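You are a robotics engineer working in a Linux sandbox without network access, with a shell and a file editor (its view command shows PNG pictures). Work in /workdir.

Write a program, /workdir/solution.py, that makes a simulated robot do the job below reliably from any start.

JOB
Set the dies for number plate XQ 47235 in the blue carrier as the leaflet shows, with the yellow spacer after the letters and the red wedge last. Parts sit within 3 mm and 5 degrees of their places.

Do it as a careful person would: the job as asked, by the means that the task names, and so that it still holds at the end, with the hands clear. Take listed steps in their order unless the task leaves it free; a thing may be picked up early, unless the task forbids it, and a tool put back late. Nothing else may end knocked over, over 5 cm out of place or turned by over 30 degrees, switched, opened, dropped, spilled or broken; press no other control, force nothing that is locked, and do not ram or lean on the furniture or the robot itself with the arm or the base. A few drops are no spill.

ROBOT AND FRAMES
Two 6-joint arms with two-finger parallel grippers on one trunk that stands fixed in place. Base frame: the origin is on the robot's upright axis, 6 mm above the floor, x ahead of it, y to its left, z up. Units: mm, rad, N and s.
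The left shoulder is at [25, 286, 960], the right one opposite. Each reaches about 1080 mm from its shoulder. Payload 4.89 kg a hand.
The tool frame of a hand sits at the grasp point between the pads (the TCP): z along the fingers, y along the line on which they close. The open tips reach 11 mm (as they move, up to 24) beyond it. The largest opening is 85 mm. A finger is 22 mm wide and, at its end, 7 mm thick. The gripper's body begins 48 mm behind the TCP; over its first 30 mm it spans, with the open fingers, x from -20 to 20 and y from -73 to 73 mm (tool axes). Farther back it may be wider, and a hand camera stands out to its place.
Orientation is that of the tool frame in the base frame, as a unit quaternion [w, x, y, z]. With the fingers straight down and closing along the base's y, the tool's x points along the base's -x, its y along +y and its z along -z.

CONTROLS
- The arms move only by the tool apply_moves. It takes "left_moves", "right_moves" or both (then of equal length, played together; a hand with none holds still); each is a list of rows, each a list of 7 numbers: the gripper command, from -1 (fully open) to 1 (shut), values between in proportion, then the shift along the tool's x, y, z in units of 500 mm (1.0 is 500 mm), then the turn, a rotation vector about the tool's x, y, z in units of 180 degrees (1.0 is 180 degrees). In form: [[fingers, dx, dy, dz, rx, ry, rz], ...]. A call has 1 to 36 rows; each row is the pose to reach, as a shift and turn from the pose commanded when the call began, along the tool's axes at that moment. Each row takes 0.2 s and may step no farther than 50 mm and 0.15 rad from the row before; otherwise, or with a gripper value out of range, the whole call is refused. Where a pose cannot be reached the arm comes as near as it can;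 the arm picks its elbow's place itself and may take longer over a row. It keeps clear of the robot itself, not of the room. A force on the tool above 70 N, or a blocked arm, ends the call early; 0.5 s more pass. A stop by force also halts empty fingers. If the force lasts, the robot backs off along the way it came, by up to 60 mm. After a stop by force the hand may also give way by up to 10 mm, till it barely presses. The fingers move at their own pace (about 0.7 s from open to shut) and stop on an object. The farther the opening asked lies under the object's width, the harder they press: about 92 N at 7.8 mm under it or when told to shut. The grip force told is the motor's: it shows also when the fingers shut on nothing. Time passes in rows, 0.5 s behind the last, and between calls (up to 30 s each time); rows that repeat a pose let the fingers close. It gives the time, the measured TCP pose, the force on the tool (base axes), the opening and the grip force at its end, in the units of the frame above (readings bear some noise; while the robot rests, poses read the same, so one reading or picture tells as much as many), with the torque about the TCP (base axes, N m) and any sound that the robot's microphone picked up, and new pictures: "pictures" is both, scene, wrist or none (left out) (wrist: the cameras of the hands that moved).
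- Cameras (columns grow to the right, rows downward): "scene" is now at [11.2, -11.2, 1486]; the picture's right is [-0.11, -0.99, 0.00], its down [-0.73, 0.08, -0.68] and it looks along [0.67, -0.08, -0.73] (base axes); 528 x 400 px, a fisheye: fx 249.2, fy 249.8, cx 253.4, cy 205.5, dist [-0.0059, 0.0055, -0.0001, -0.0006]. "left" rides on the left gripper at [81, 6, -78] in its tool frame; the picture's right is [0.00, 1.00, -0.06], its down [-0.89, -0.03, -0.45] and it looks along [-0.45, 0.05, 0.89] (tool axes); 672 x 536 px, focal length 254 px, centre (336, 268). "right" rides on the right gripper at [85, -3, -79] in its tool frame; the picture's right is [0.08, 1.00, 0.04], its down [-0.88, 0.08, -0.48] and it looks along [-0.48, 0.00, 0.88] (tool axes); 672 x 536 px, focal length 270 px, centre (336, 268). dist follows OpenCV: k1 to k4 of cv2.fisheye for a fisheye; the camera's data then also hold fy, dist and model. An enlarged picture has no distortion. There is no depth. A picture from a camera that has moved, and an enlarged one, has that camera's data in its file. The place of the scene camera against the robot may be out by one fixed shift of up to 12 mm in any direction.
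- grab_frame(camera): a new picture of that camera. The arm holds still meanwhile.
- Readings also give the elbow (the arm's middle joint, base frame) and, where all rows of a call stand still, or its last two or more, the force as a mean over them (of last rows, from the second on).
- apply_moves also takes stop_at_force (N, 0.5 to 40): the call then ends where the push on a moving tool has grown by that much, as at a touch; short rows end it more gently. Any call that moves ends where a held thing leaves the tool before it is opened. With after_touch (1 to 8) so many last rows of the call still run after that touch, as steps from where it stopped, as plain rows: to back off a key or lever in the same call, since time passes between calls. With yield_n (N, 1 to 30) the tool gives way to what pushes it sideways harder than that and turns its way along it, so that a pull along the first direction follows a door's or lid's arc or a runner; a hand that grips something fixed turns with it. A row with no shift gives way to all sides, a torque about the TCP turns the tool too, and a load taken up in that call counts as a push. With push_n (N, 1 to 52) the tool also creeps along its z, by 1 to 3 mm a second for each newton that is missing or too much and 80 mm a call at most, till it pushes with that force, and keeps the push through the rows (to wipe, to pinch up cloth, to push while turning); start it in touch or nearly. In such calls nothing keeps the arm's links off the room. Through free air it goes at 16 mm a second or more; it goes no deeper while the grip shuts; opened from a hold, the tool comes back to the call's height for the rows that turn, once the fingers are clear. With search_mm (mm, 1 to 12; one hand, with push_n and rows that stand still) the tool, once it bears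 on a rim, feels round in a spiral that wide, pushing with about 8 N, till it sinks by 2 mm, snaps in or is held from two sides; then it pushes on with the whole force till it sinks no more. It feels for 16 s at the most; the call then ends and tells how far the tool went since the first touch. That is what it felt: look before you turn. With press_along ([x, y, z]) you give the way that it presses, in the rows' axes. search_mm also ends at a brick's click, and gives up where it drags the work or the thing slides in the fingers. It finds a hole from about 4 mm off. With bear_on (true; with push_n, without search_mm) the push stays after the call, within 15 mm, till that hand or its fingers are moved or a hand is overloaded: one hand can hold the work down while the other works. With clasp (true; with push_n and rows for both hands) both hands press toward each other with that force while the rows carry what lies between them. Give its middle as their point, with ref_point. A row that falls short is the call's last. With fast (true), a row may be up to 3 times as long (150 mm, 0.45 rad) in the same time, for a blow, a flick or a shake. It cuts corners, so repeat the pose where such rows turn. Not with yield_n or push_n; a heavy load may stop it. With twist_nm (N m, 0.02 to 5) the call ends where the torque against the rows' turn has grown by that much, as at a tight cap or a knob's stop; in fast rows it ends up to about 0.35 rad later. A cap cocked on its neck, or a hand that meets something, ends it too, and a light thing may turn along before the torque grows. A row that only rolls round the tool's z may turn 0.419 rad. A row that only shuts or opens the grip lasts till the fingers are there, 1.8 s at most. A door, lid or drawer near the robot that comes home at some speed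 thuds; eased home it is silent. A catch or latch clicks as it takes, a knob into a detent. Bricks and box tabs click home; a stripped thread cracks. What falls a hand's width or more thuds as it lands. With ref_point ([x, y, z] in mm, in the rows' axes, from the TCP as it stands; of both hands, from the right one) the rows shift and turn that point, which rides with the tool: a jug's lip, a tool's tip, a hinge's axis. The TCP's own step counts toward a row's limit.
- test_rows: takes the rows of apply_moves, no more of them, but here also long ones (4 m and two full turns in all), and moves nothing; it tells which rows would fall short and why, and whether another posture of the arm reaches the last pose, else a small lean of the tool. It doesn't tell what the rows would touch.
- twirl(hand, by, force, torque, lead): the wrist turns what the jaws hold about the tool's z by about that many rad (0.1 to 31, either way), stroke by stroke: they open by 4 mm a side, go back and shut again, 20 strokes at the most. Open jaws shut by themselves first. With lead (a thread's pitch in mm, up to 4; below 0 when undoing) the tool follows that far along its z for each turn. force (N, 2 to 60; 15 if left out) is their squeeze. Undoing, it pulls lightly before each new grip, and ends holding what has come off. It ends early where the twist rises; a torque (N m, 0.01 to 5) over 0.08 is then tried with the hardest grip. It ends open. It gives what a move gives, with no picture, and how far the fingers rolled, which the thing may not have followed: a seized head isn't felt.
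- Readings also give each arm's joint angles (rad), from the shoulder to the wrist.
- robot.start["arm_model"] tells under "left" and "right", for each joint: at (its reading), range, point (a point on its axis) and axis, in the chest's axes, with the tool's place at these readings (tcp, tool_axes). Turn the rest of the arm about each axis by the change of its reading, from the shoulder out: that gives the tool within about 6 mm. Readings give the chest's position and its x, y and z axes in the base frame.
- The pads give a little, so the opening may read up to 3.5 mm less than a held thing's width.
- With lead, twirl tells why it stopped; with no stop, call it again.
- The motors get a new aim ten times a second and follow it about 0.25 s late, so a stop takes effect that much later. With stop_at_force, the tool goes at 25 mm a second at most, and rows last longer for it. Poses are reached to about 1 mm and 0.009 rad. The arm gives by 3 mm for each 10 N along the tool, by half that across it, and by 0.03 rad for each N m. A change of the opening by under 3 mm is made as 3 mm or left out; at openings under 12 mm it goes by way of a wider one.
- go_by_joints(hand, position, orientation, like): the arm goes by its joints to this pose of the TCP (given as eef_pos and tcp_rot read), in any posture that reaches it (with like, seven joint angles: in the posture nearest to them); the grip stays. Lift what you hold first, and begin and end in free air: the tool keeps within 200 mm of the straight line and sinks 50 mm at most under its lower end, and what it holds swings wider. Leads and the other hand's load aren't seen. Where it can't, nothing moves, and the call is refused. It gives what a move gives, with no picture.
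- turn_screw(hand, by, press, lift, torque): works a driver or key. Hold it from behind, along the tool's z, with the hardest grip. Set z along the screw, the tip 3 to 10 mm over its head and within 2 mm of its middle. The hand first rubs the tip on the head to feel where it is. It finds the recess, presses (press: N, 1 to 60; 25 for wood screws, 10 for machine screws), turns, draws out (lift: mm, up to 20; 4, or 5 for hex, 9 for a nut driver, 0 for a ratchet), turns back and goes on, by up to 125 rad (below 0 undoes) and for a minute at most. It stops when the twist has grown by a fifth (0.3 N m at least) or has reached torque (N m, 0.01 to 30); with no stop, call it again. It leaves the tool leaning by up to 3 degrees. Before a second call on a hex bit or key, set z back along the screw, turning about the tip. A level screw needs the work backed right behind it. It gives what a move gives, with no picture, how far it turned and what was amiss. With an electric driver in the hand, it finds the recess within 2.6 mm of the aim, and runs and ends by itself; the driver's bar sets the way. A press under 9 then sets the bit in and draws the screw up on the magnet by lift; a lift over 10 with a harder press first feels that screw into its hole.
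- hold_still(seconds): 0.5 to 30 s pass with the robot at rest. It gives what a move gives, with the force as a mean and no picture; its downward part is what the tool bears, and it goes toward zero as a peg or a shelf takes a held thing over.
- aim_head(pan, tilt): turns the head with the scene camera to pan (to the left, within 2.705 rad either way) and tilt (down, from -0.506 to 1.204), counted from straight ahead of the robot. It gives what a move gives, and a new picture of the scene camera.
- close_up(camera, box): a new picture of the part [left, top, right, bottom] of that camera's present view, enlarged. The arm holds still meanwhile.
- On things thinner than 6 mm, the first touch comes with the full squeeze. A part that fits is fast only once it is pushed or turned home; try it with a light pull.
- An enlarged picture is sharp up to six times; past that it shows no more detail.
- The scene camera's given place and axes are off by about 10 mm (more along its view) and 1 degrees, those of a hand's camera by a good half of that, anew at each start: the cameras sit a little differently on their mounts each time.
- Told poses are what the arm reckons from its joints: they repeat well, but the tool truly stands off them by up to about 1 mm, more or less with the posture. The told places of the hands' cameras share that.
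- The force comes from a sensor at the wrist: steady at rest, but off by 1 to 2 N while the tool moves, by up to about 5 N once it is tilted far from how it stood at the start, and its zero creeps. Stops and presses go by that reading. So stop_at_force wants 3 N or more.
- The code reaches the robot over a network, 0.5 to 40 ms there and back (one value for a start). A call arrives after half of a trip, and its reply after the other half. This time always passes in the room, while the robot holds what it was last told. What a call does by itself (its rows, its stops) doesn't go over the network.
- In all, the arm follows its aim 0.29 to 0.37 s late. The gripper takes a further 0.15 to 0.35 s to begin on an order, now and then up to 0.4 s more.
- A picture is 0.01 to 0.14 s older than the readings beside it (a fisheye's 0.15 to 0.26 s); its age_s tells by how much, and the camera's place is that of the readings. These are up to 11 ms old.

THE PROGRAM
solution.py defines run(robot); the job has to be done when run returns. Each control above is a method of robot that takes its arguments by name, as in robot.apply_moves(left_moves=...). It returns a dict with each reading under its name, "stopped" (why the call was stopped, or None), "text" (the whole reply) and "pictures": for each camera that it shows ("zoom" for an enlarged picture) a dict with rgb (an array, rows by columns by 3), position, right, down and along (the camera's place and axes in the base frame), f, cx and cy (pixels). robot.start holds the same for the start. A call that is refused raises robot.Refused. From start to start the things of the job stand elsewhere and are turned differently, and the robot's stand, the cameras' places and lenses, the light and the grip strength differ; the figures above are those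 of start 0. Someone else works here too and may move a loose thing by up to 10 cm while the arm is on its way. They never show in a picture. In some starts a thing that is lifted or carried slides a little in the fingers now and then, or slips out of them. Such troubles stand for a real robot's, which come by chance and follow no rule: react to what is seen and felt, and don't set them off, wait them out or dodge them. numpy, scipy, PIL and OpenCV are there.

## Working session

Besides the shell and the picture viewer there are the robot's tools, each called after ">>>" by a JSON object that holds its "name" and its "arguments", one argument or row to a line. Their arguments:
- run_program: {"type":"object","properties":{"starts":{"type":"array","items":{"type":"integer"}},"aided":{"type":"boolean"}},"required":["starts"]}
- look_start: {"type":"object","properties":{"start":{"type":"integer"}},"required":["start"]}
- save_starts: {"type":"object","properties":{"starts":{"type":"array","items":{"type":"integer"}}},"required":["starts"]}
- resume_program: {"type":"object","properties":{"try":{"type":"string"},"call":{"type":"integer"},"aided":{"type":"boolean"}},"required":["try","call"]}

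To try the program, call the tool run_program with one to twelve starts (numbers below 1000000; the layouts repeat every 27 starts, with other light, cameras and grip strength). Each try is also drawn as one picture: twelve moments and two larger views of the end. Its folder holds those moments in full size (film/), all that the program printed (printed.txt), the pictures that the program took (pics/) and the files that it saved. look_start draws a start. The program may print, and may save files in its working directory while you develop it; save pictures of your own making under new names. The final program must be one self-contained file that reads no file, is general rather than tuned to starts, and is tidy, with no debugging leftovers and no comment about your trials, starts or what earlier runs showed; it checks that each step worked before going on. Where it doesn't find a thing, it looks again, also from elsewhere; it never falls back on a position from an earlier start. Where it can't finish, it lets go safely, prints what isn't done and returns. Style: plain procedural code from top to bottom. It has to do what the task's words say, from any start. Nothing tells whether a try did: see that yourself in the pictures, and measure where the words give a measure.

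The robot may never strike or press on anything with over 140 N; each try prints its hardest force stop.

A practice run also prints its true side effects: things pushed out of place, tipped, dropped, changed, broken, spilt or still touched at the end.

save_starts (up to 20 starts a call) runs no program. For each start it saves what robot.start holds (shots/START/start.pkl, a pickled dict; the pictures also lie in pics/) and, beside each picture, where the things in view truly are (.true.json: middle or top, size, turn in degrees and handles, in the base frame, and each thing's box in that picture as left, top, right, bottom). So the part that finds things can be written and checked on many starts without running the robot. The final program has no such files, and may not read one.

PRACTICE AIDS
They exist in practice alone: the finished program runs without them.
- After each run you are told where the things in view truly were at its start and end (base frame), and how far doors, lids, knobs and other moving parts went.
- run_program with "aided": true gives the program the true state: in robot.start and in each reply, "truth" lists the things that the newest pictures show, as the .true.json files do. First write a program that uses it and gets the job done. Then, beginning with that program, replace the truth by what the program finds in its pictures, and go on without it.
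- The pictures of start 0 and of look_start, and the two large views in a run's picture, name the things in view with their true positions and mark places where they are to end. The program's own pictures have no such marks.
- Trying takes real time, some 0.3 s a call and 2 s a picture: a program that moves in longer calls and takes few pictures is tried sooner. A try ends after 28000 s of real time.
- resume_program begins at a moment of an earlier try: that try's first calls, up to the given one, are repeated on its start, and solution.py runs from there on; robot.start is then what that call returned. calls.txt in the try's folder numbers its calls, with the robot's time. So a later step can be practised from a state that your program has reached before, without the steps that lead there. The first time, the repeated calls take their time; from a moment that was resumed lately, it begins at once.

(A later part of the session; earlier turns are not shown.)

View /workdir/runs/034_start24/film.png

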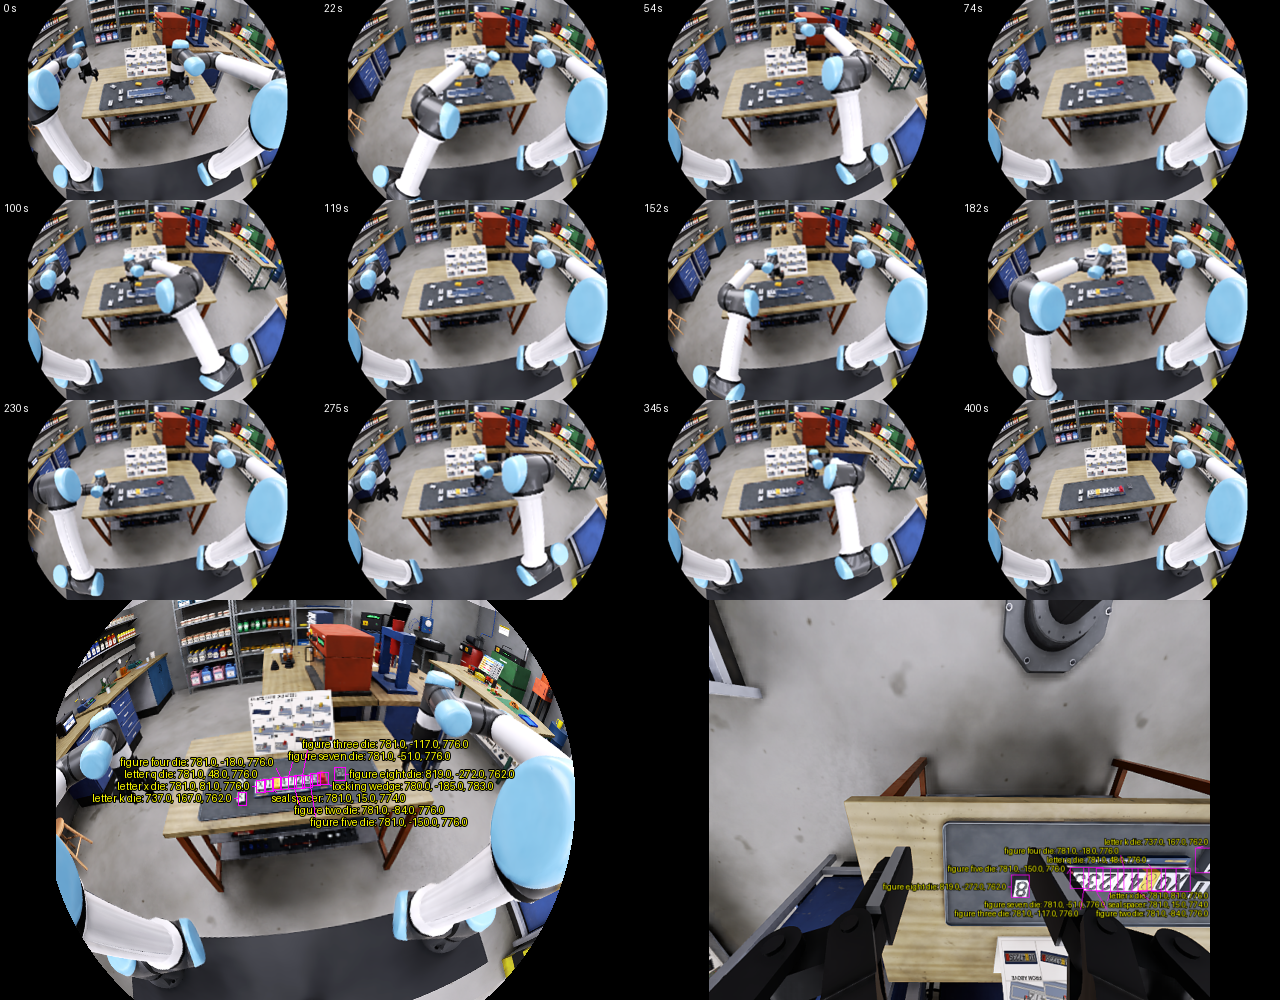

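```bash
cd /workdir && python3 - <<'EOF'
import glob
from PIL import Image, ImageDraw
S=[20,21,22,23,24,25,26,140,141,142,143,144]
W=Image.new('RGB',(672*2,270*6))
for i,s in enumerate(S):
    f=sorted(glob.glob(f'runs/034_start{s}/pics/*_zoom.png'))[-1]
    im=Image.open(f).convert('RGB').resize((672,536)).rotate(180).crop((0,133,672,403))
    ImageDraw.Draw(im).text((4,4),str(s),fill=(255,255,0))
    W.paste(im,(672*(i%2),270*(i//2)))
W.save('/tmp/ends.png')
EOF
```

```text
(no output)
```

View /tmp/ends.png

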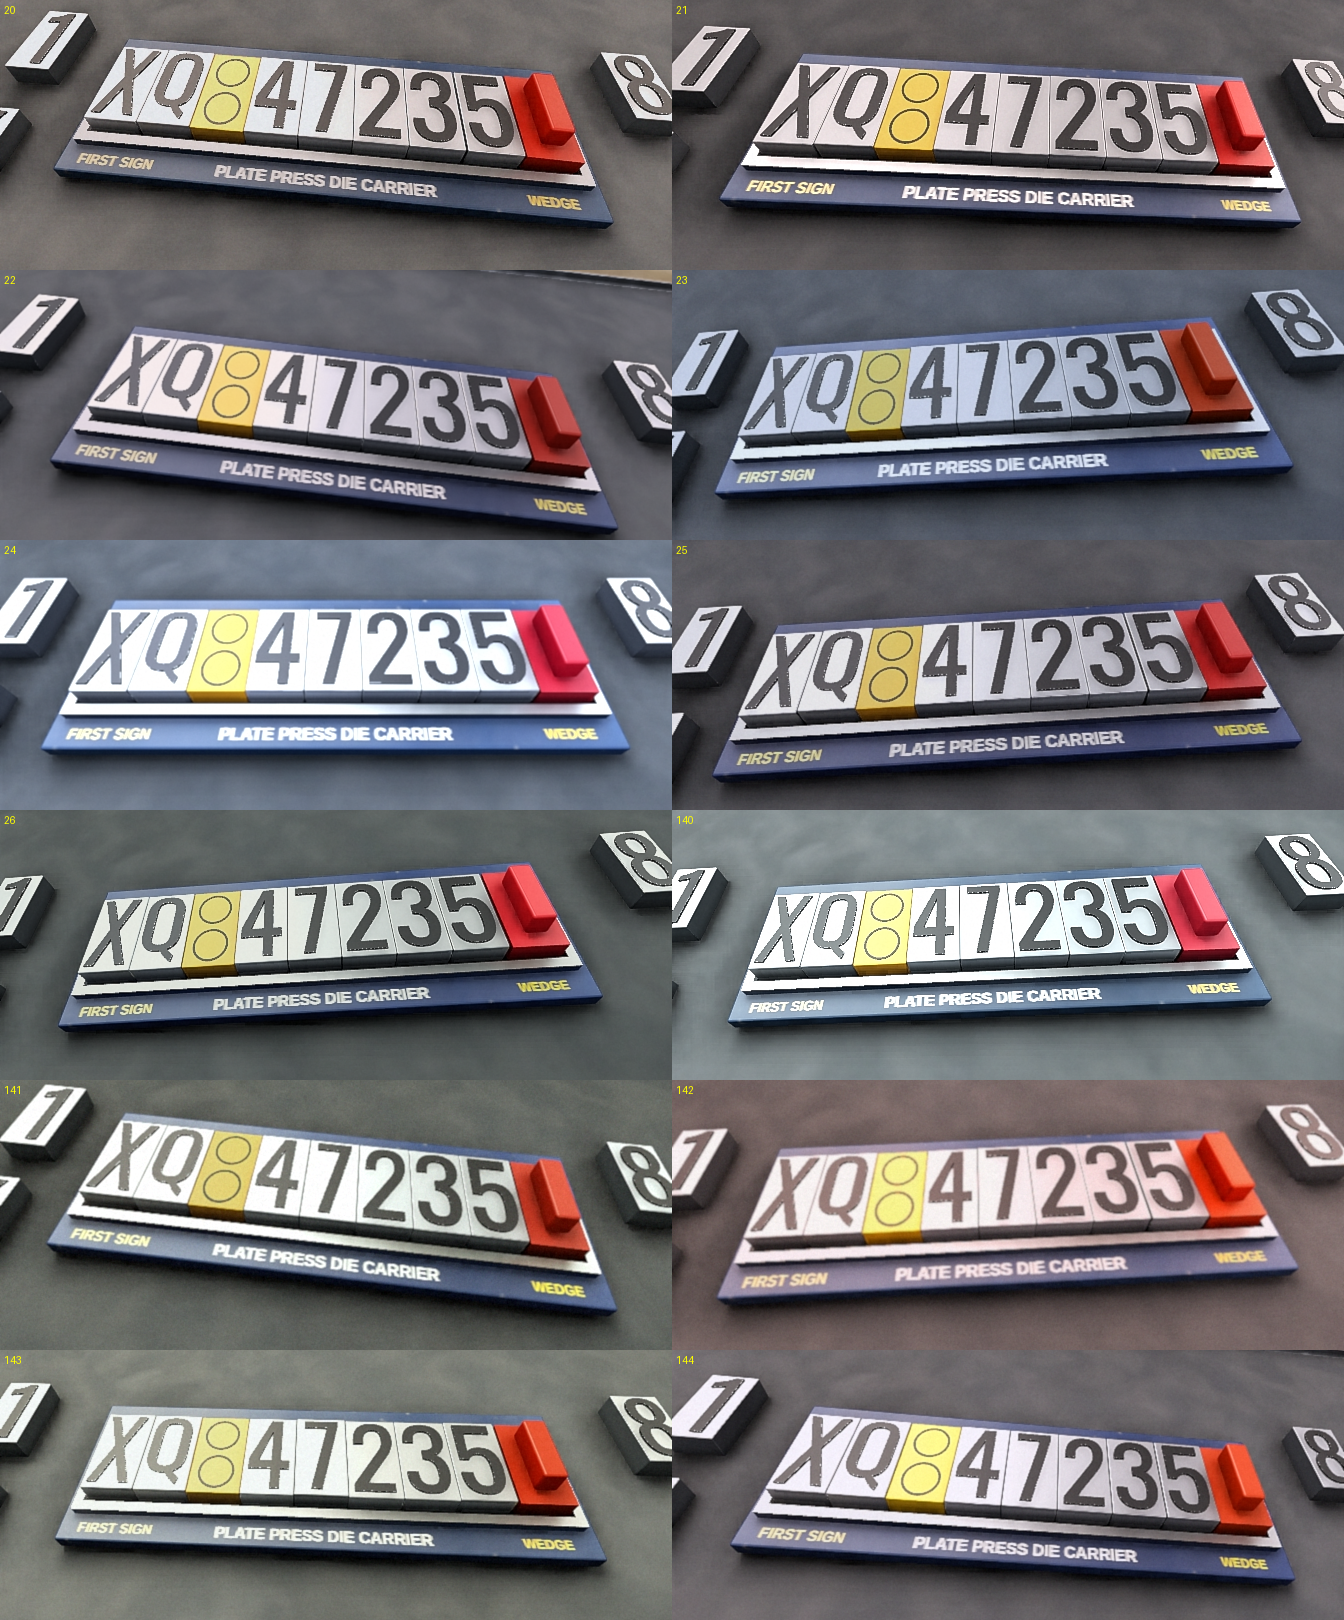

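>>> {"name": "run_program", "arguments": {
  "starts": [47,48,49,50,51,52,53,31415,271828,577215,693147,918273]
}}

```text
start 47: the program ran to its end; ended at 457 s after 226 calls; force stops 0; side effects: none; picture: runs/035_start47/film.png
truly, at the start (base frame, mm): letter x die middle [681.0, 45.0, 761.0], turned 139.0 degrees; letter q die middle [755.0, 435.0, 761.0], turned -50.0 degrees; seal spacer middle [796.0, -330.0, 755.0], turned 14.0 degrees; figure four die middle [676.0, 305.0, 761.0], turned 167.0 degrees; figure seven die middle [915.0, -190.0, 761.0], turned -172.0 degrees; figure two die middle [693.0, 198.0, 761.0], turned 100.0 degrees; figure three die middle [693.0, 536.0, 756.0], turned -150.0 degrees; figure five die middle [911.0, 40.0, 761.0], turned 178.0 degrees; locking wedge middle [673.0, -329.0, 763.0], turned -135.0 degrees; letter k die middle [744.0, 312.0, 761.0], turned -91.0 degrees; figure one die middle [828.0, 311.0, 761.0], turned -91.0 degrees; die carrier middle [785.0, 102.0, 760.0], turned -91.0 degrees; die pan middle [815.0, 101.0, 752.0], turned -91.0 degrees
truly, at the end (base frame, mm): letter x die middle [788.0, 229.0, 774.0], turned -91.0 degrees; letter q die middle [787.0, 198.0, 774.0], turned -91.0 degrees; seal spacer middle [787.0, 166.0, 773.0], turned 89.0 degrees; figure four die middle [786.0, 135.0, 774.0], turned -91.0 degrees; figure seven die middle [786.0, 103.0, 774.0], turned -91.0 degrees; figure two die middle [785.0, 72.0, 774.0], turned -91.0 degrees; figure three die middle [785.0, 40.0, 774.0], turned -91.0 degrees; figure five die middle [784.0, 8.0, 774.0], turned -91.0 degrees; locking wedge middle [784.0, -24.0, 781.0], turned -91.0 degrees; letter k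 die middle [745.0, 312.0, 761.0], turned -91.0 degrees; figure one die middle [828.0, 311.0, 761.0], turned -91.0 degrees
Trying again: the right hand did not get through: stopped in row 6 (right hand): the held thing left the tool; the commanded pose is now the measured one.
Trying again: the left hand did not get through: stopped in row 8 (left hand): the held thing left the tool; the commanded pose is now the measured one.
All nine parts sit in their slots.

start 48: the program ran to its end; ended at 424 s after 221 calls; force stops 0; side effects: none; picture: runs/035_start48/film.png
truly, at the start (base frame, mm): letter x die middle [718.0, -207.0, 747.0], turned -59.0 degrees; letter q die middle [655.0, 322.0, 747.0], turned 179.0 degrees; seal spacer middle [699.0, 449.0, 745.0], turned 80.0 degrees; figure four die middle [893.0, 209.0, 747.0], turned 142.0 degrees; figure seven die middle [910.0, -168.0, 747.0], turned -33.0 degrees; figure two die middle [694.0, -21.0, 747.0], turned -27.0 degrees; figure three die middle [695.0, -143.0, 747.0], turned 58.0 degrees; figure five die middle [889.0, 16.0, 747.0], turned -117.0 degrees; locking wedge middle [857.0, 459.0, 754.0], turned -172.0 degrees; letter k die middle [726.0, 339.0, 747.0], turned -87.0 degrees; figure one die middle [808.0, 342.0, 747.0], turned -87.0 degrees; die carrier middle [779.0, 122.0, 746.0], turned -87.0 degrees; die pan middle [808.0, 123.0, 738.0], turned -87.0 degrees; figure eight die middle [828.0, -95.0, 747.0], turned -87.0 degrees
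truly, at the end (base frame, mm): letter x die middle [773.0, 253.0, 761.0], turned -87.0 degrees; letter q die middle [775.0, 221.0, 761.0], turned -87.0 degrees; seal spacer middle [777.0, 188.0, 759.0], turned -87.0 degrees; figure four die middle [778.0, 156.0, 761.0], turned -87.0 degrees; figure seven die middle [780.0, 123.0, 761.0], turned -88.0 degrees; figure two die middle [781.0, 91.0, 761.0], turned -88.0 degrees; figure three die middle [783.0, 58.0, 761.0], turned -87.0 degrees; figure five die middle [784.0, 25.0, 761.0], turned -88.0 degrees; locking wedge middle [785.0, -8.0, 768.0], turned 92.0 degrees; letter k die middle [726.0, 339.0, 747.0], turned -87.0 degrees; figure one die middle [808.0, 343.0, 747.0], turned -87.0 degrees
Trying again: the fingers did not close on spacer.
Trying again: the left hand did not get through: stopped in row 14 (left hand): the held thing left the tool; the commanded pose is now the measured one.
All nine parts sit in their slots.

start 49: the program ran to its end; ended at 381 s after 198 calls; force stops 0; side effects: none; picture: runs/035_start49/film.png
truly, at the start (base frame, mm): letter x die middle [653.0, 291.0, 756.0], turned 4.0 degrees; letter q die middle [672.0, 107.0, 756.0], turned 33.0 degrees; seal spacer middle [828.0, -261.0, 755.0], turned -169.0 degrees; figure four die middle [916.0, -238.0, 756.0], turned -123.0 degrees; figure seven die middle [907.0, -90.0, 756.0], turned -166.0 degrees; figure two die middle [716.0, 354.0, 756.0], turned 95.0 degrees; figure three die middle [904.0, -318.0, 756.0], turned 20.0 degrees; figure five die middle [854.0, 406.0, 756.0], turned 126.0 degrees; locking wedge middle [729.0, -224.0, 763.0], turned 94.0 degrees; letter k die middle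 [716.0, 260.0, 756.0], turned -84.0 degrees; die carrier middle [782.0, 41.0, 756.0], turned -84.0 degrees; figure one die middle [797.0, 269.0, 756.0], turned -84.0 degrees; die pan middle [810.0, 44.0, 747.0], turned -84.0 degrees; figure eight die middle [843.0, -178.0, 756.0], turned -84.0 degrees
truly, at the end (base frame, mm): letter x die middle [769.0, 170.0, 770.0], turned -84.0 degrees; letter q die middle [772.0, 138.0, 770.0], turned -84.0 degrees; seal spacer middle [776.0, 107.0, 768.0], turned -84.0 degrees; figure four die middle [779.0, 75.0, 770.0], turned -84.0 degrees; figure seven die middle [782.0, 43.0, 770.0], turned -84.0 degrees; figure two die middle [785.0, 11.0, 770.0], turned -84.0 degrees; figure three die middle [788.0, -21.0, 770.0], turned -84.0 degrees; figure five die middle [792.0, -53.0, 770.0], turned -84.0 degrees; locking wedge middle [795.0, -86.0, 778.0], turned -84.0 degrees; letter k die middle [716.0, 261.0, 756.0], turned -84.0 degrees; figure one die middle [797.0, 269.0, 756.0], turned -84.0 degrees
All nine parts sit in their slots.

start 50: the program ran to its end; ended at 398 s after 211 calls; force stops 0; side effects: none; picture: runs/035_start50/film.png
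truly, at the start (base frame, mm): letter x die middle [892.0, 68.0, 753.0], turned 156.0 degrees; letter q die middle [708.0, 114.0, 753.0], turned -5.0 degrees; seal spacer middle [841.0, 328.0, 751.0], turned -40.0 degrees; figure four die middle [688.0, -12.0, 753.0], turned -169.0 degrees; figure seven die middle [766.0, -251.0, 753.0], turned 86.0 degrees; figure two die middle [690.0, -307.0, 753.0], turned 177.0 degrees; figure three die middle [923.0, 183.0, 753.0], turned -68.0 degrees; figure five die middle [877.0, -257.0, 753.0], turned 135.0 degrees; locking wedge middle [755.0, -412.0, 755.0], turned -82.0 degrees; letter k die middle [772.0, 228.0, 753.0], turned -95.0 degrees; figure one die middle [852.0, 221.0, 753.0], turned -95.0 degrees; die carrier middle [795.0, 15.0, 752.0], turned -95.0 degrees; figure eight die middle [815.0, -197.0, 753.0], turned -95.0 degrees; die pan middle [824.0, 13.0, 743.0], turned -95.0 degrees
truly, at the end (base frame, mm): letter x die middle [807.0, 146.0, 766.0], turned -95.0 degrees; letter q die middle [804.0, 114.0, 766.0], turned -95.0 degrees; seal spacer middle [801.0, 81.0, 765.0], turned -95.0 degrees; figure four die middle [799.0, 49.0, 766.0], turned -95.0 degrees; figure seven die middle [796.0, 17.0, 766.0], turned -95.0 degrees; figure two die middle [793.0, -16.0, 766.0], turned -95.0 degrees; figure three die middle [790.0, -48.0, 766.0], turned -95.0 degrees; figure five die middle [787.0, -80.0, 766.0], turned -95.0 degrees; locking wedge middle [784.0, -114.0, 774.0], turned 85.0 degrees; letter k die middle [772.0, 228.0, 753.0], turned -95.0 degrees
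Trying again: the right hand did not get through: stopped in row 8 (right hand): the held thing left the tool; the commanded pose is now the measured one.
All nine parts sit in their slots.

start 51: the program ran to its end; ended at 406 s after 210 calls; force stops 0; side effects: none; picture: runs/035_start51/film.png
truly, at the start (base frame, mm): letter x die middle [853.0, -506.0, 757.0], turned 57.0 degrees; letter q die middle [678.0, 14.0, 762.0], turned -12.0 degrees; seal spacer middle [900.0, 4.0, 760.0], turned 155.0 degrees; figure four die middle [852.0, -399.0, 762.0], turned 5.0 degrees; figure seven die middle [700.0, 252.0, 762.0], turned -94.0 degrees; figure two die middle [684.0, -229.0, 762.0], turned 165.0 degrees; figure three die middle [905.0, 246.0, 762.0], turned 141.0 degrees; figure five die middle [902.0, -309.0, 762.0], turned -15.0 degrees; locking wedge middle [880.0, -196.0, 769.0], turned -156.0 degrees; letter k die middle [737.0, 167.0, 762.0], turned -90.0 degrees; figure one die middle [820.0, 167.0, 762.0], turned -90.0 degrees; figure eight die middle [819.0, -272.0, 762.0], turned -90.0 degrees; die carrier middle [780.0, -53.0, 761.0], turned -90.0 degrees; die pan middle [810.0, -53.0, 752.0], turned -90.0 degrees
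truly, at the end (base frame, mm): letter x die middle [781.0, 81.0, 776.0], turned -90.0 degrees; letter q die middle [781.0, 48.0, 776.0], turned -90.0 degrees; seal spacer middle [781.0, 15.0, 774.0], turned 90.0 degrees; figure four die middle [781.0, -18.0, 776.0], turned -90.0 degrees; figure seven die middle [780.0, -51.0, 776.0], turned -90.0 degrees; figure two die middle [781.0, -84.0, 776.0], turned -90.0 degrees; figure three die middle [780.0, -117.0, 776.0], turned -90.0 degrees; figure five die middle [781.0, -150.0, 776.0], turned -90.0 degrees; locking wedge middle [780.0, -184.0, 783.0], turned -90.0 degrees; letter k die middle [737.0, 167.0, 762.0], turned -90.0 degrees; figure eight die middle [819.0, -272.0, 762.0], turned -90.0 degrees
Trying again: 2 is not where it was.
All nine parts sit in their slots.

start 52: the program ran to its end; ended at 413 s after 207 calls; force stops 0; side effects: none; picture: runs/035_start52/film.png
truly, at the start (base frame, mm): letter x die middle [890.0, 65.0, 759.0], turned -9.0 degrees; letter q die middle [874.0, -381.0, 759.0], turned -42.0 degrees; seal spacer middle [911.0, -245.0, 758.0], turned -115.0 degrees; figure four die middle [698.0, -200.0, 759.0], turned 82.0 degrees; figure seven die middle [895.0, -66.0, 759.0], turned -126.0 degrees; figure two die middle [712.0, -328.0, 759.0], turned -125.0 degrees; figure three die middle [940.0, 387.0, 755.0], turned -50.0 degrees; figure five die middle [884.0, 304.0, 759.0], turned 169.0 degrees; locking wedge middle [854.0, 220.0, 766.0], turned 94.0 degrees; letter k die middle [760.0, 166.0, 759.0], turned -92.0 degrees; figure one die middle [844.0, 164.0, 759.0], turned -92.0 degrees; die carrier middle [798.0, -43.0, 759.0], turned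 -92.0 degrees; figure eight die middle [832.0, -252.0, 759.0], turned -92.0 degrees
truly, at the end (base frame, mm): letter x die middle [803.0, 89.0, 773.0], turned -92.0 degrees; letter q die middle [802.0, 57.0, 773.0], turned -92.0 degrees; seal spacer middle [801.0, 24.0, 772.0], turned 88.0 degrees; figure four die middle [800.0, -9.0, 773.0], turned -92.0 degrees; figure seven die middle [799.0, -42.0, 773.0], turned -92.0 degrees; figure two die middle [798.0, -74.0, 773.0], turned -92.0 degrees; figure three die middle [797.0, -107.0, 773.0], turned -92.0 degrees; figure five die middle [796.0, -140.0, 773.0], turned -92.0 degrees; locking wedge middle [795.0, -174.0, 780.0], turned 88.0 degrees
Trying again: the right hand did not get through: stopped in row 4 (right hand): the held thing left the tool; the commanded pose is now the measured one.
All nine parts sit in their slots.

start 53: the program ran to its end; ended at 415 s after 207 calls; force stops 0; side effects: none; picture: runs/035_start53/film.png
truly, at the start (base frame, mm): letter x die middle [860.0, -98.0, 748.0], turned 133.0 degrees; letter q die middle [833.0, 323.0, 748.0], turned 44.0 degrees; seal spacer middle [878.0, -238.0, 747.0], turned -74.0 degrees; figure four die middle [787.0, -409.0, 743.0], turned 74.0 degrees; figure seven die middle [762.0, 383.0, 748.0], turned 120.0 degrees; figure two die middle [814.0, -322.0, 748.0], turned -72.0 degrees; figure three die middle [859.0, 55.0, 748.0], turned -7.0 degrees; figure five die middle [890.0, 394.0, 748.0], turned 132.0 degrees; locking wedge middle [690.0, -404.0, 750.0], turned -33.0 degrees; figure eight die middle [799.0, -180.0, 748.0], turned -92.0 degrees; letter k die middle [734.0, 263.0, 748.0],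 turned -92.0 degrees; die carrier middle [769.0, 41.0, 748.0], turned -92.0 degrees; figure one die middle [815.0, 260.0, 748.0], turned -92.0 degrees; die pan middle [798.0, 40.0, 739.0], turned -92.0 degrees
truly, at the end (base frame, mm): letter x die middle [774.0, 165.0, 761.0], turned -92.0 degrees; letter q die middle [773.0, 134.0, 761.0], turned -92.0 degrees; seal spacer middle [772.0, 104.0, 760.0], turned -92.0 degrees; figure four die middle [771.0, 73.0, 761.0], turned -92.0 degrees; figure seven die middle [769.0, 43.0, 761.0], turned -92.0 degrees; figure two die middle [768.0, 12.0, 761.0], turned -92.0 degrees; figure three die middle [767.0, -19.0, 761.0], turned -92.0 degrees; figure five die middle [766.0, -50.0, 761.0], turned -92.0 degrees; locking wedge middle [765.0, -82.0, 769.0], turned 88.0 degrees; letter k die middle [734.0, 263.0, 748.0], turned -92.0 degrees
Trying again: wedge is not where it was.
All nine parts sit in their slots.

start 31415: the program ran to its end; ended at 448 s after 225 calls; force stops 0; side effects: none; picture: runs/035_start31415/film.png
truly, at the start (base frame, mm): letter x die middle [928.0, -369.0, 756.0], turned -13.0 degrees; letter q die middle [700.0, -4.0, 756.0], turned 163.0 degrees; seal spacer middle [764.0, -312.0, 755.0], turned -94.0 degrees; figure four die middle [816.0, -392.0, 756.0], turned -142.0 degrees; figure seven die middle [717.0, 324.0, 756.0], turned -15.0 degrees; figure two die middle [899.0, 128.0, 756.0], turned -49.0 degrees; figure three die middle [906.0, 207.0, 756.0], turned -65.0 degrees; figure five die middle [909.0, 444.0, 751.0], turned 129.0 degrees; locking wedge middle [933.0, -215.0, 763.0], turned -115.0 degrees; letter k die middle [739.0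, 184.0, 756.0], turned -85.0 degrees; figure eight die middle [858.0, -251.0, 756.0], turned -85.0 degrees; figure one die middle [819.0, 191.0, 756.0], turned -85.0 degrees; die carrier middle [801.0, -33.0, 756.0], turned -85.0 degrees; die pan middle [829.0, -31.0, 747.0], turned -85.0 degrees
truly, at the end (base frame, mm): letter x die middle [790.0, 99.0, 770.0], turned -85.0 degrees; letter q die middle [793.0, 66.0, 770.0], turned -85.0 degrees; seal spacer middle [796.0, 34.0, 769.0], turned 95.0 degrees; figure four die middle [798.0, 1.0, 770.0], turned -85.0 degrees; figure seven die middle [801.0, -32.0, 770.0], turned -85.0 degrees; figure two die middle [804.0, -65.0, 770.0], turned -85.0 degrees; figure three die middle [807.0, -97.0, 770.0], turned -85.0 degrees; figure five die middle [810.0, -130.0, 770.0], turned -85.0 degrees; locking wedge middle [813.0, -164.0, 777.0], turned -85.0 degrees; letter k die middle [739.0, 184.0, 756.0], turned -85.0 degrees
Trying again: X is not where it was.
All nine parts sit in their slots.

start 271828: the program ran to its end; ended at 414 s after 206 calls; force stops 0; side effects: none; picture: runs/035_start271828/film.png
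truly, at the start (base frame, mm): letter x die middle [825.0, 329.0, 764.0], turned 96.0 degrees; letter q die middle [889.0, 15.0, 764.0], turned 110.0 degrees; seal spacer middle [847.0, -248.0, 763.0], turned 64.0 degrees; figure four die middle [655.0, 297.0, 764.0], turned -157.0 degrees; figure seven die middle [889.0, 222.0, 764.0], turned 159.0 degrees; figure two die middle [906.0, -305.0, 764.0], turned 50.0 degrees; figure three die middle [812.0, 476.0, 759.0], turned 63.0 degrees; figure five die middle [745.0, -225.0, 764.0], turned -164.0 degrees; locking wedge middle [913.0, -218.0, 771.0], turned -121.0 degrees; letter k die middle [706.0, 240.0, 764.0], turned -84.0 degrees; figure one die middle [788.0, 248.0, 764.0], turned -84.0 degrees; figure eight die middle [831.0, -194.0, 764.0], turned -84.0 degrees; die carrier middle [771.0, 23.0, 764.0], turned -84.0 degrees; die pan middle [800.0, 26.0, 755.0], turned -84.0 degrees
truly, at the end (base frame, mm): letter x die middle [759.0, 148.0, 777.0], turned -84.0 degrees; letter q die middle [762.0, 117.0, 777.0], turned -84.0 degrees; seal spacer middle [765.0, 86.0, 776.0], turned -84.0 degrees; figure four die middle [768.0, 56.0, 777.0], turned -84.0 degrees; figure seven die middle [771.0, 25.0, 777.0], turned -84.0 degrees; figure two die middle [774.0, -6.0, 777.0], turned -84.0 degrees; figure three die middle [777.0, -37.0, 777.0], turned -84.0 degrees; figure five die middle [780.0, -67.0, 777.0], turned -84.0 degrees; locking wedge middle [783.0, -100.0, 784.0], turned -84.0 degrees; letter k die middle [706.0, 240.0, 764.0], turned -84.0 degrees; figure one die middle [788.0, 248.0, 764.0], turned -84.0 degrees
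All nine parts sit in their slots.

start 577215: the program ran to its end; ended at 495 s after 241 calls; force stops 0; side effects: none; picture: runs/035_start577215/film.png
truly, at the start (base frame, mm): letter x die middle [1012.0, -5.0, 747.0], turned -171.0 degrees; letter q die middle [976.0, 321.0, 747.0], turned -73.0 degrees; seal spacer middle [740.0, 444.0, 746.0], turned 103.0 degrees; figure four die middle [1000.0, -109.0, 747.0], turned -85.0 degrees; figure seven die middle [933.0, 452.0, 747.0], turned 62.0 degrees; figure two die middle [840.0, -223.0, 747.0], turned 103.0 degrees; figure three die middle [792.0, 39.0, 747.0], turned -167.0 degrees; figure five die middle [778.0, 144.0, 747.0], turned -148.0 degrees; locking wedge middle [803.0, -176.0, 754.0], turned 131.0 degrees; letter k die middle [808.0, 325.0, 747.0], turned -84.0 degrees
truly, at the end (base frame, mm): letter x die middle [859.0, 242.0, 761.0], turned -84.0 degrees; letter q die middle [862.0, 211.0, 761.0], turned -84.0 degrees; seal spacer middle [866.0, 179.0, 759.0], turned 96.0 degrees; figure four die middle [869.0, 148.0, 761.0], turned -84.0 degrees; figure seven die middle [872.0, 116.0, 761.0], turned -84.0 degrees; figure two die middle [875.0, 85.0, 761.0], turned -84.0 degrees; figure three die middle [878.0, 53.0, 761.0], turned -84.0 degrees; figure five die middle [881.0, 21.0, 761.0], turned -85.0 degrees; locking wedge middle [884.0, -11.0, 767.0], turned 96.0 degrees; letter k die middle [808.0, 325.0, 747.0], turned -84.0 degrees
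Trying again: the left hand did not get through: stopped in row 13 (left hand): the held thing left the tool; the commanded pose is now the measured one.
All nine parts sit in their slots.

start 693147: the program ran to its end; ended at 521 s after 253 calls; force stops 0; side effects: none; picture: runs/035_start693147/film.png
truly, at the start (base frame, mm): letter x die middle [948.0, 297.0, 748.0], turned 24.0 degrees; letter q die middle [1031.0, -46.0, 748.0], turned 175.0 degrees; seal spacer middle [903.0, -132.0, 746.0], turned -57.0 degrees; figure four die middle [800.0, -67.0, 748.0], turned 152.0 degrees; figure seven die middle [832.0, -169.0, 748.0], turned 173.0 degrees; figure two die middle [941.0, 509.0, 748.0], turned -84.0 degrees; figure three die middle [827.0, 498.0, 748.0], turned -9.0 degrees; figure five die middle [746.0, 590.0, 743.0], turned 106.0 degrees; locking wedge middle [994.0, 41.0, 754.0], turned -58.0 degrees; letter k die middle [795.0, 374.0, 748.0], turned -83.0 degrees; figure one die middle [873.0, 384.0, 748.0], turned -83.0 degrees
truly, at the end (base frame, mm): letter x die middle [848.0, 288.0, 761.0], turned -83.0 degrees; letter q die middle [852.0, 256.0, 761.0], turned -83.0 degrees; seal spacer middle [856.0, 224.0, 760.0], turned 97.0 degrees; figure four die middle [860.0, 192.0, 761.0], turned -83.0 degrees; figure seven die middle [864.0, 160.0, 761.0], turned -83.0 degrees; figure two die middle [868.0, 128.0, 761.0], turned -83.0 degrees; figure three die middle [872.0, 95.0, 761.0], turned -83.0 degrees; figure five die middle [876.0, 63.0, 761.0], turned -83.0 degrees; locking wedge middle [880.0, 30.0, 769.0], turned -83.0 degrees; letter k die middle [796.0, 374.0, 748.0], turned -83.0 degrees
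All nine parts sit in their slots.

start 918273: the program ran to its end; ended at 527 s after 251 calls; force stops 0; side effects: none; picture: runs/035_start918273/film.png
truly, at the start (base frame, mm): letter x die middle [948.0, 297.0, 748.0], turned 24.0 degrees; letter q die middle [1031.0, -46.0, 748.0], turned 175.0 degrees; seal spacer middle [903.0, -132.0, 746.0], turned -57.0 degrees; figure four die middle [800.0, -67.0, 748.0], turned 152.0 degrees; figure seven die middle [832.0, -169.0, 748.0], turned 173.0 degrees; figure two die middle [941.0, 509.0, 748.0], turned -84.0 degrees; figure three die middle [827.0, 498.0, 748.0], turned -9.0 degrees; figure five die middle [746.0, 590.0, 743.0], turned 106.0 degrees; locking wedge middle [994.0, 41.0, 754.0], turned -58.0 degrees; letter k die middle [795.0, 374.0, 748.0], turned -83.0 degrees; figure eight die middle [927.0, -59.0, 748.0], turned -83.0 degrees; figure one die middle [873.0, 384.0, 748.0], turned -83.0 degrees
truly, at the end (base frame, mm): letter x die middle [848.0, 288.0, 761.0], turned -83.0 degrees; letter q die middle [852.0, 256.0, 761.0], turned -83.0 degrees; seal spacer middle [856.0, 224.0, 760.0], turned 97.0 degrees; figure four die middle [860.0, 192.0, 761.0], turned -83.0 degrees; figure seven die middle [864.0, 160.0, 761.0], turned -83.0 degrees; figure two die middle [868.0, 128.0, 761.0], turned -83.0 degrees; figure three die middle [872.0, 95.0, 761.0], turned -83.0 degrees; figure five die middle [876.0, 63.0, 761.0], turned -83.0 degrees; locking wedge middle [880.0, 29.0, 770.0], turned -83.0 degrees; letter k die middle [796.0, 374.0, 748.0], turned -83.0 degrees
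Trying again: the right hand did not get through: stopped in row 6 (right hand): the held thing left the tool; the commanded pose is now the measured one.
All nine parts sit in their slots.
```

```bash
cd /workdir && cmp solution.py runs/035_start47/solution.py && cmp solution.py runs/034_start20/solution.py && echo same; for p in "left the tool" "is not where" "did not close" "All nine"; do echo "$p: $(cat runs/03[45]_*/printed.txt | grep -c "$p") times in $(grep -l "$p" runs/03[45]_*/printed.txt | wc -l) tries"; done; python3 - <<'EOF'
import glob
from PIL import Image, ImageDraw
S=[47,48,49,50,51,52,53,31415,271828,577215,693147,918273]
W=Image.new('RGB',(672*2,270*6))
for i,s in enumerate(S):
    f=sorted(glob.glob(f'runs/035_start{s}/pics/*_zoom.png'))[-1]
    im=Image.open(f).convert('RGB').resize((672,536)).rotate(180).crop((0,133,672,403))
    ImageDraw.Draw(im).text((4,4),str(s),fill=(255,255,0))
    W.paste(im,(672*(i%2),270*(i//2)))
W.resize((1008,1215)).save('/tmp/ends2.png')
EOF
```

```text
same
left the tool: 12 times in 9 tries
is not where: 8 times in 8 tries
did not close: 1 times in 1 tries
All nine: 24 times in 24 tries
```

View /tmp/ends2.png

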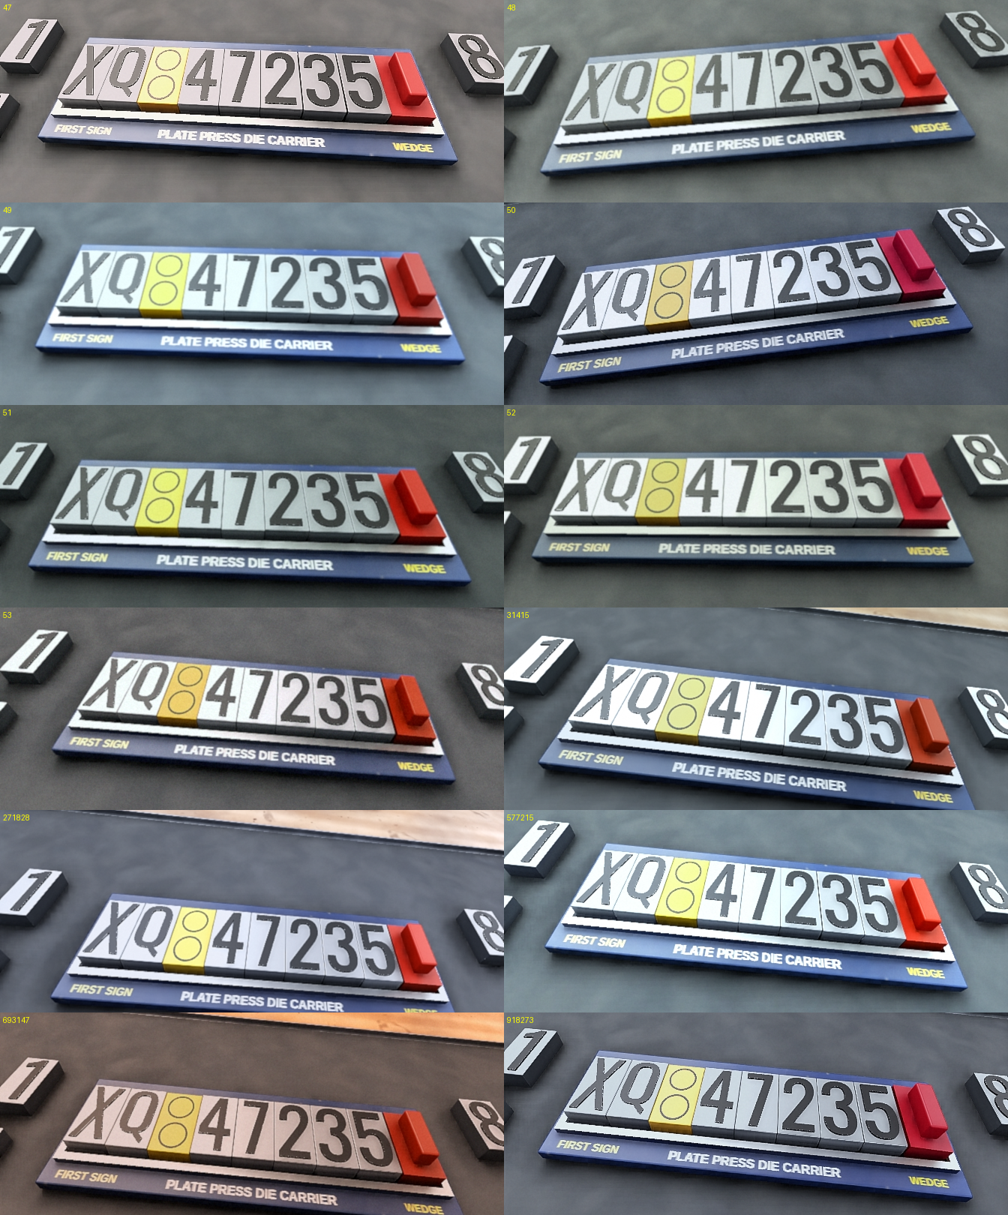

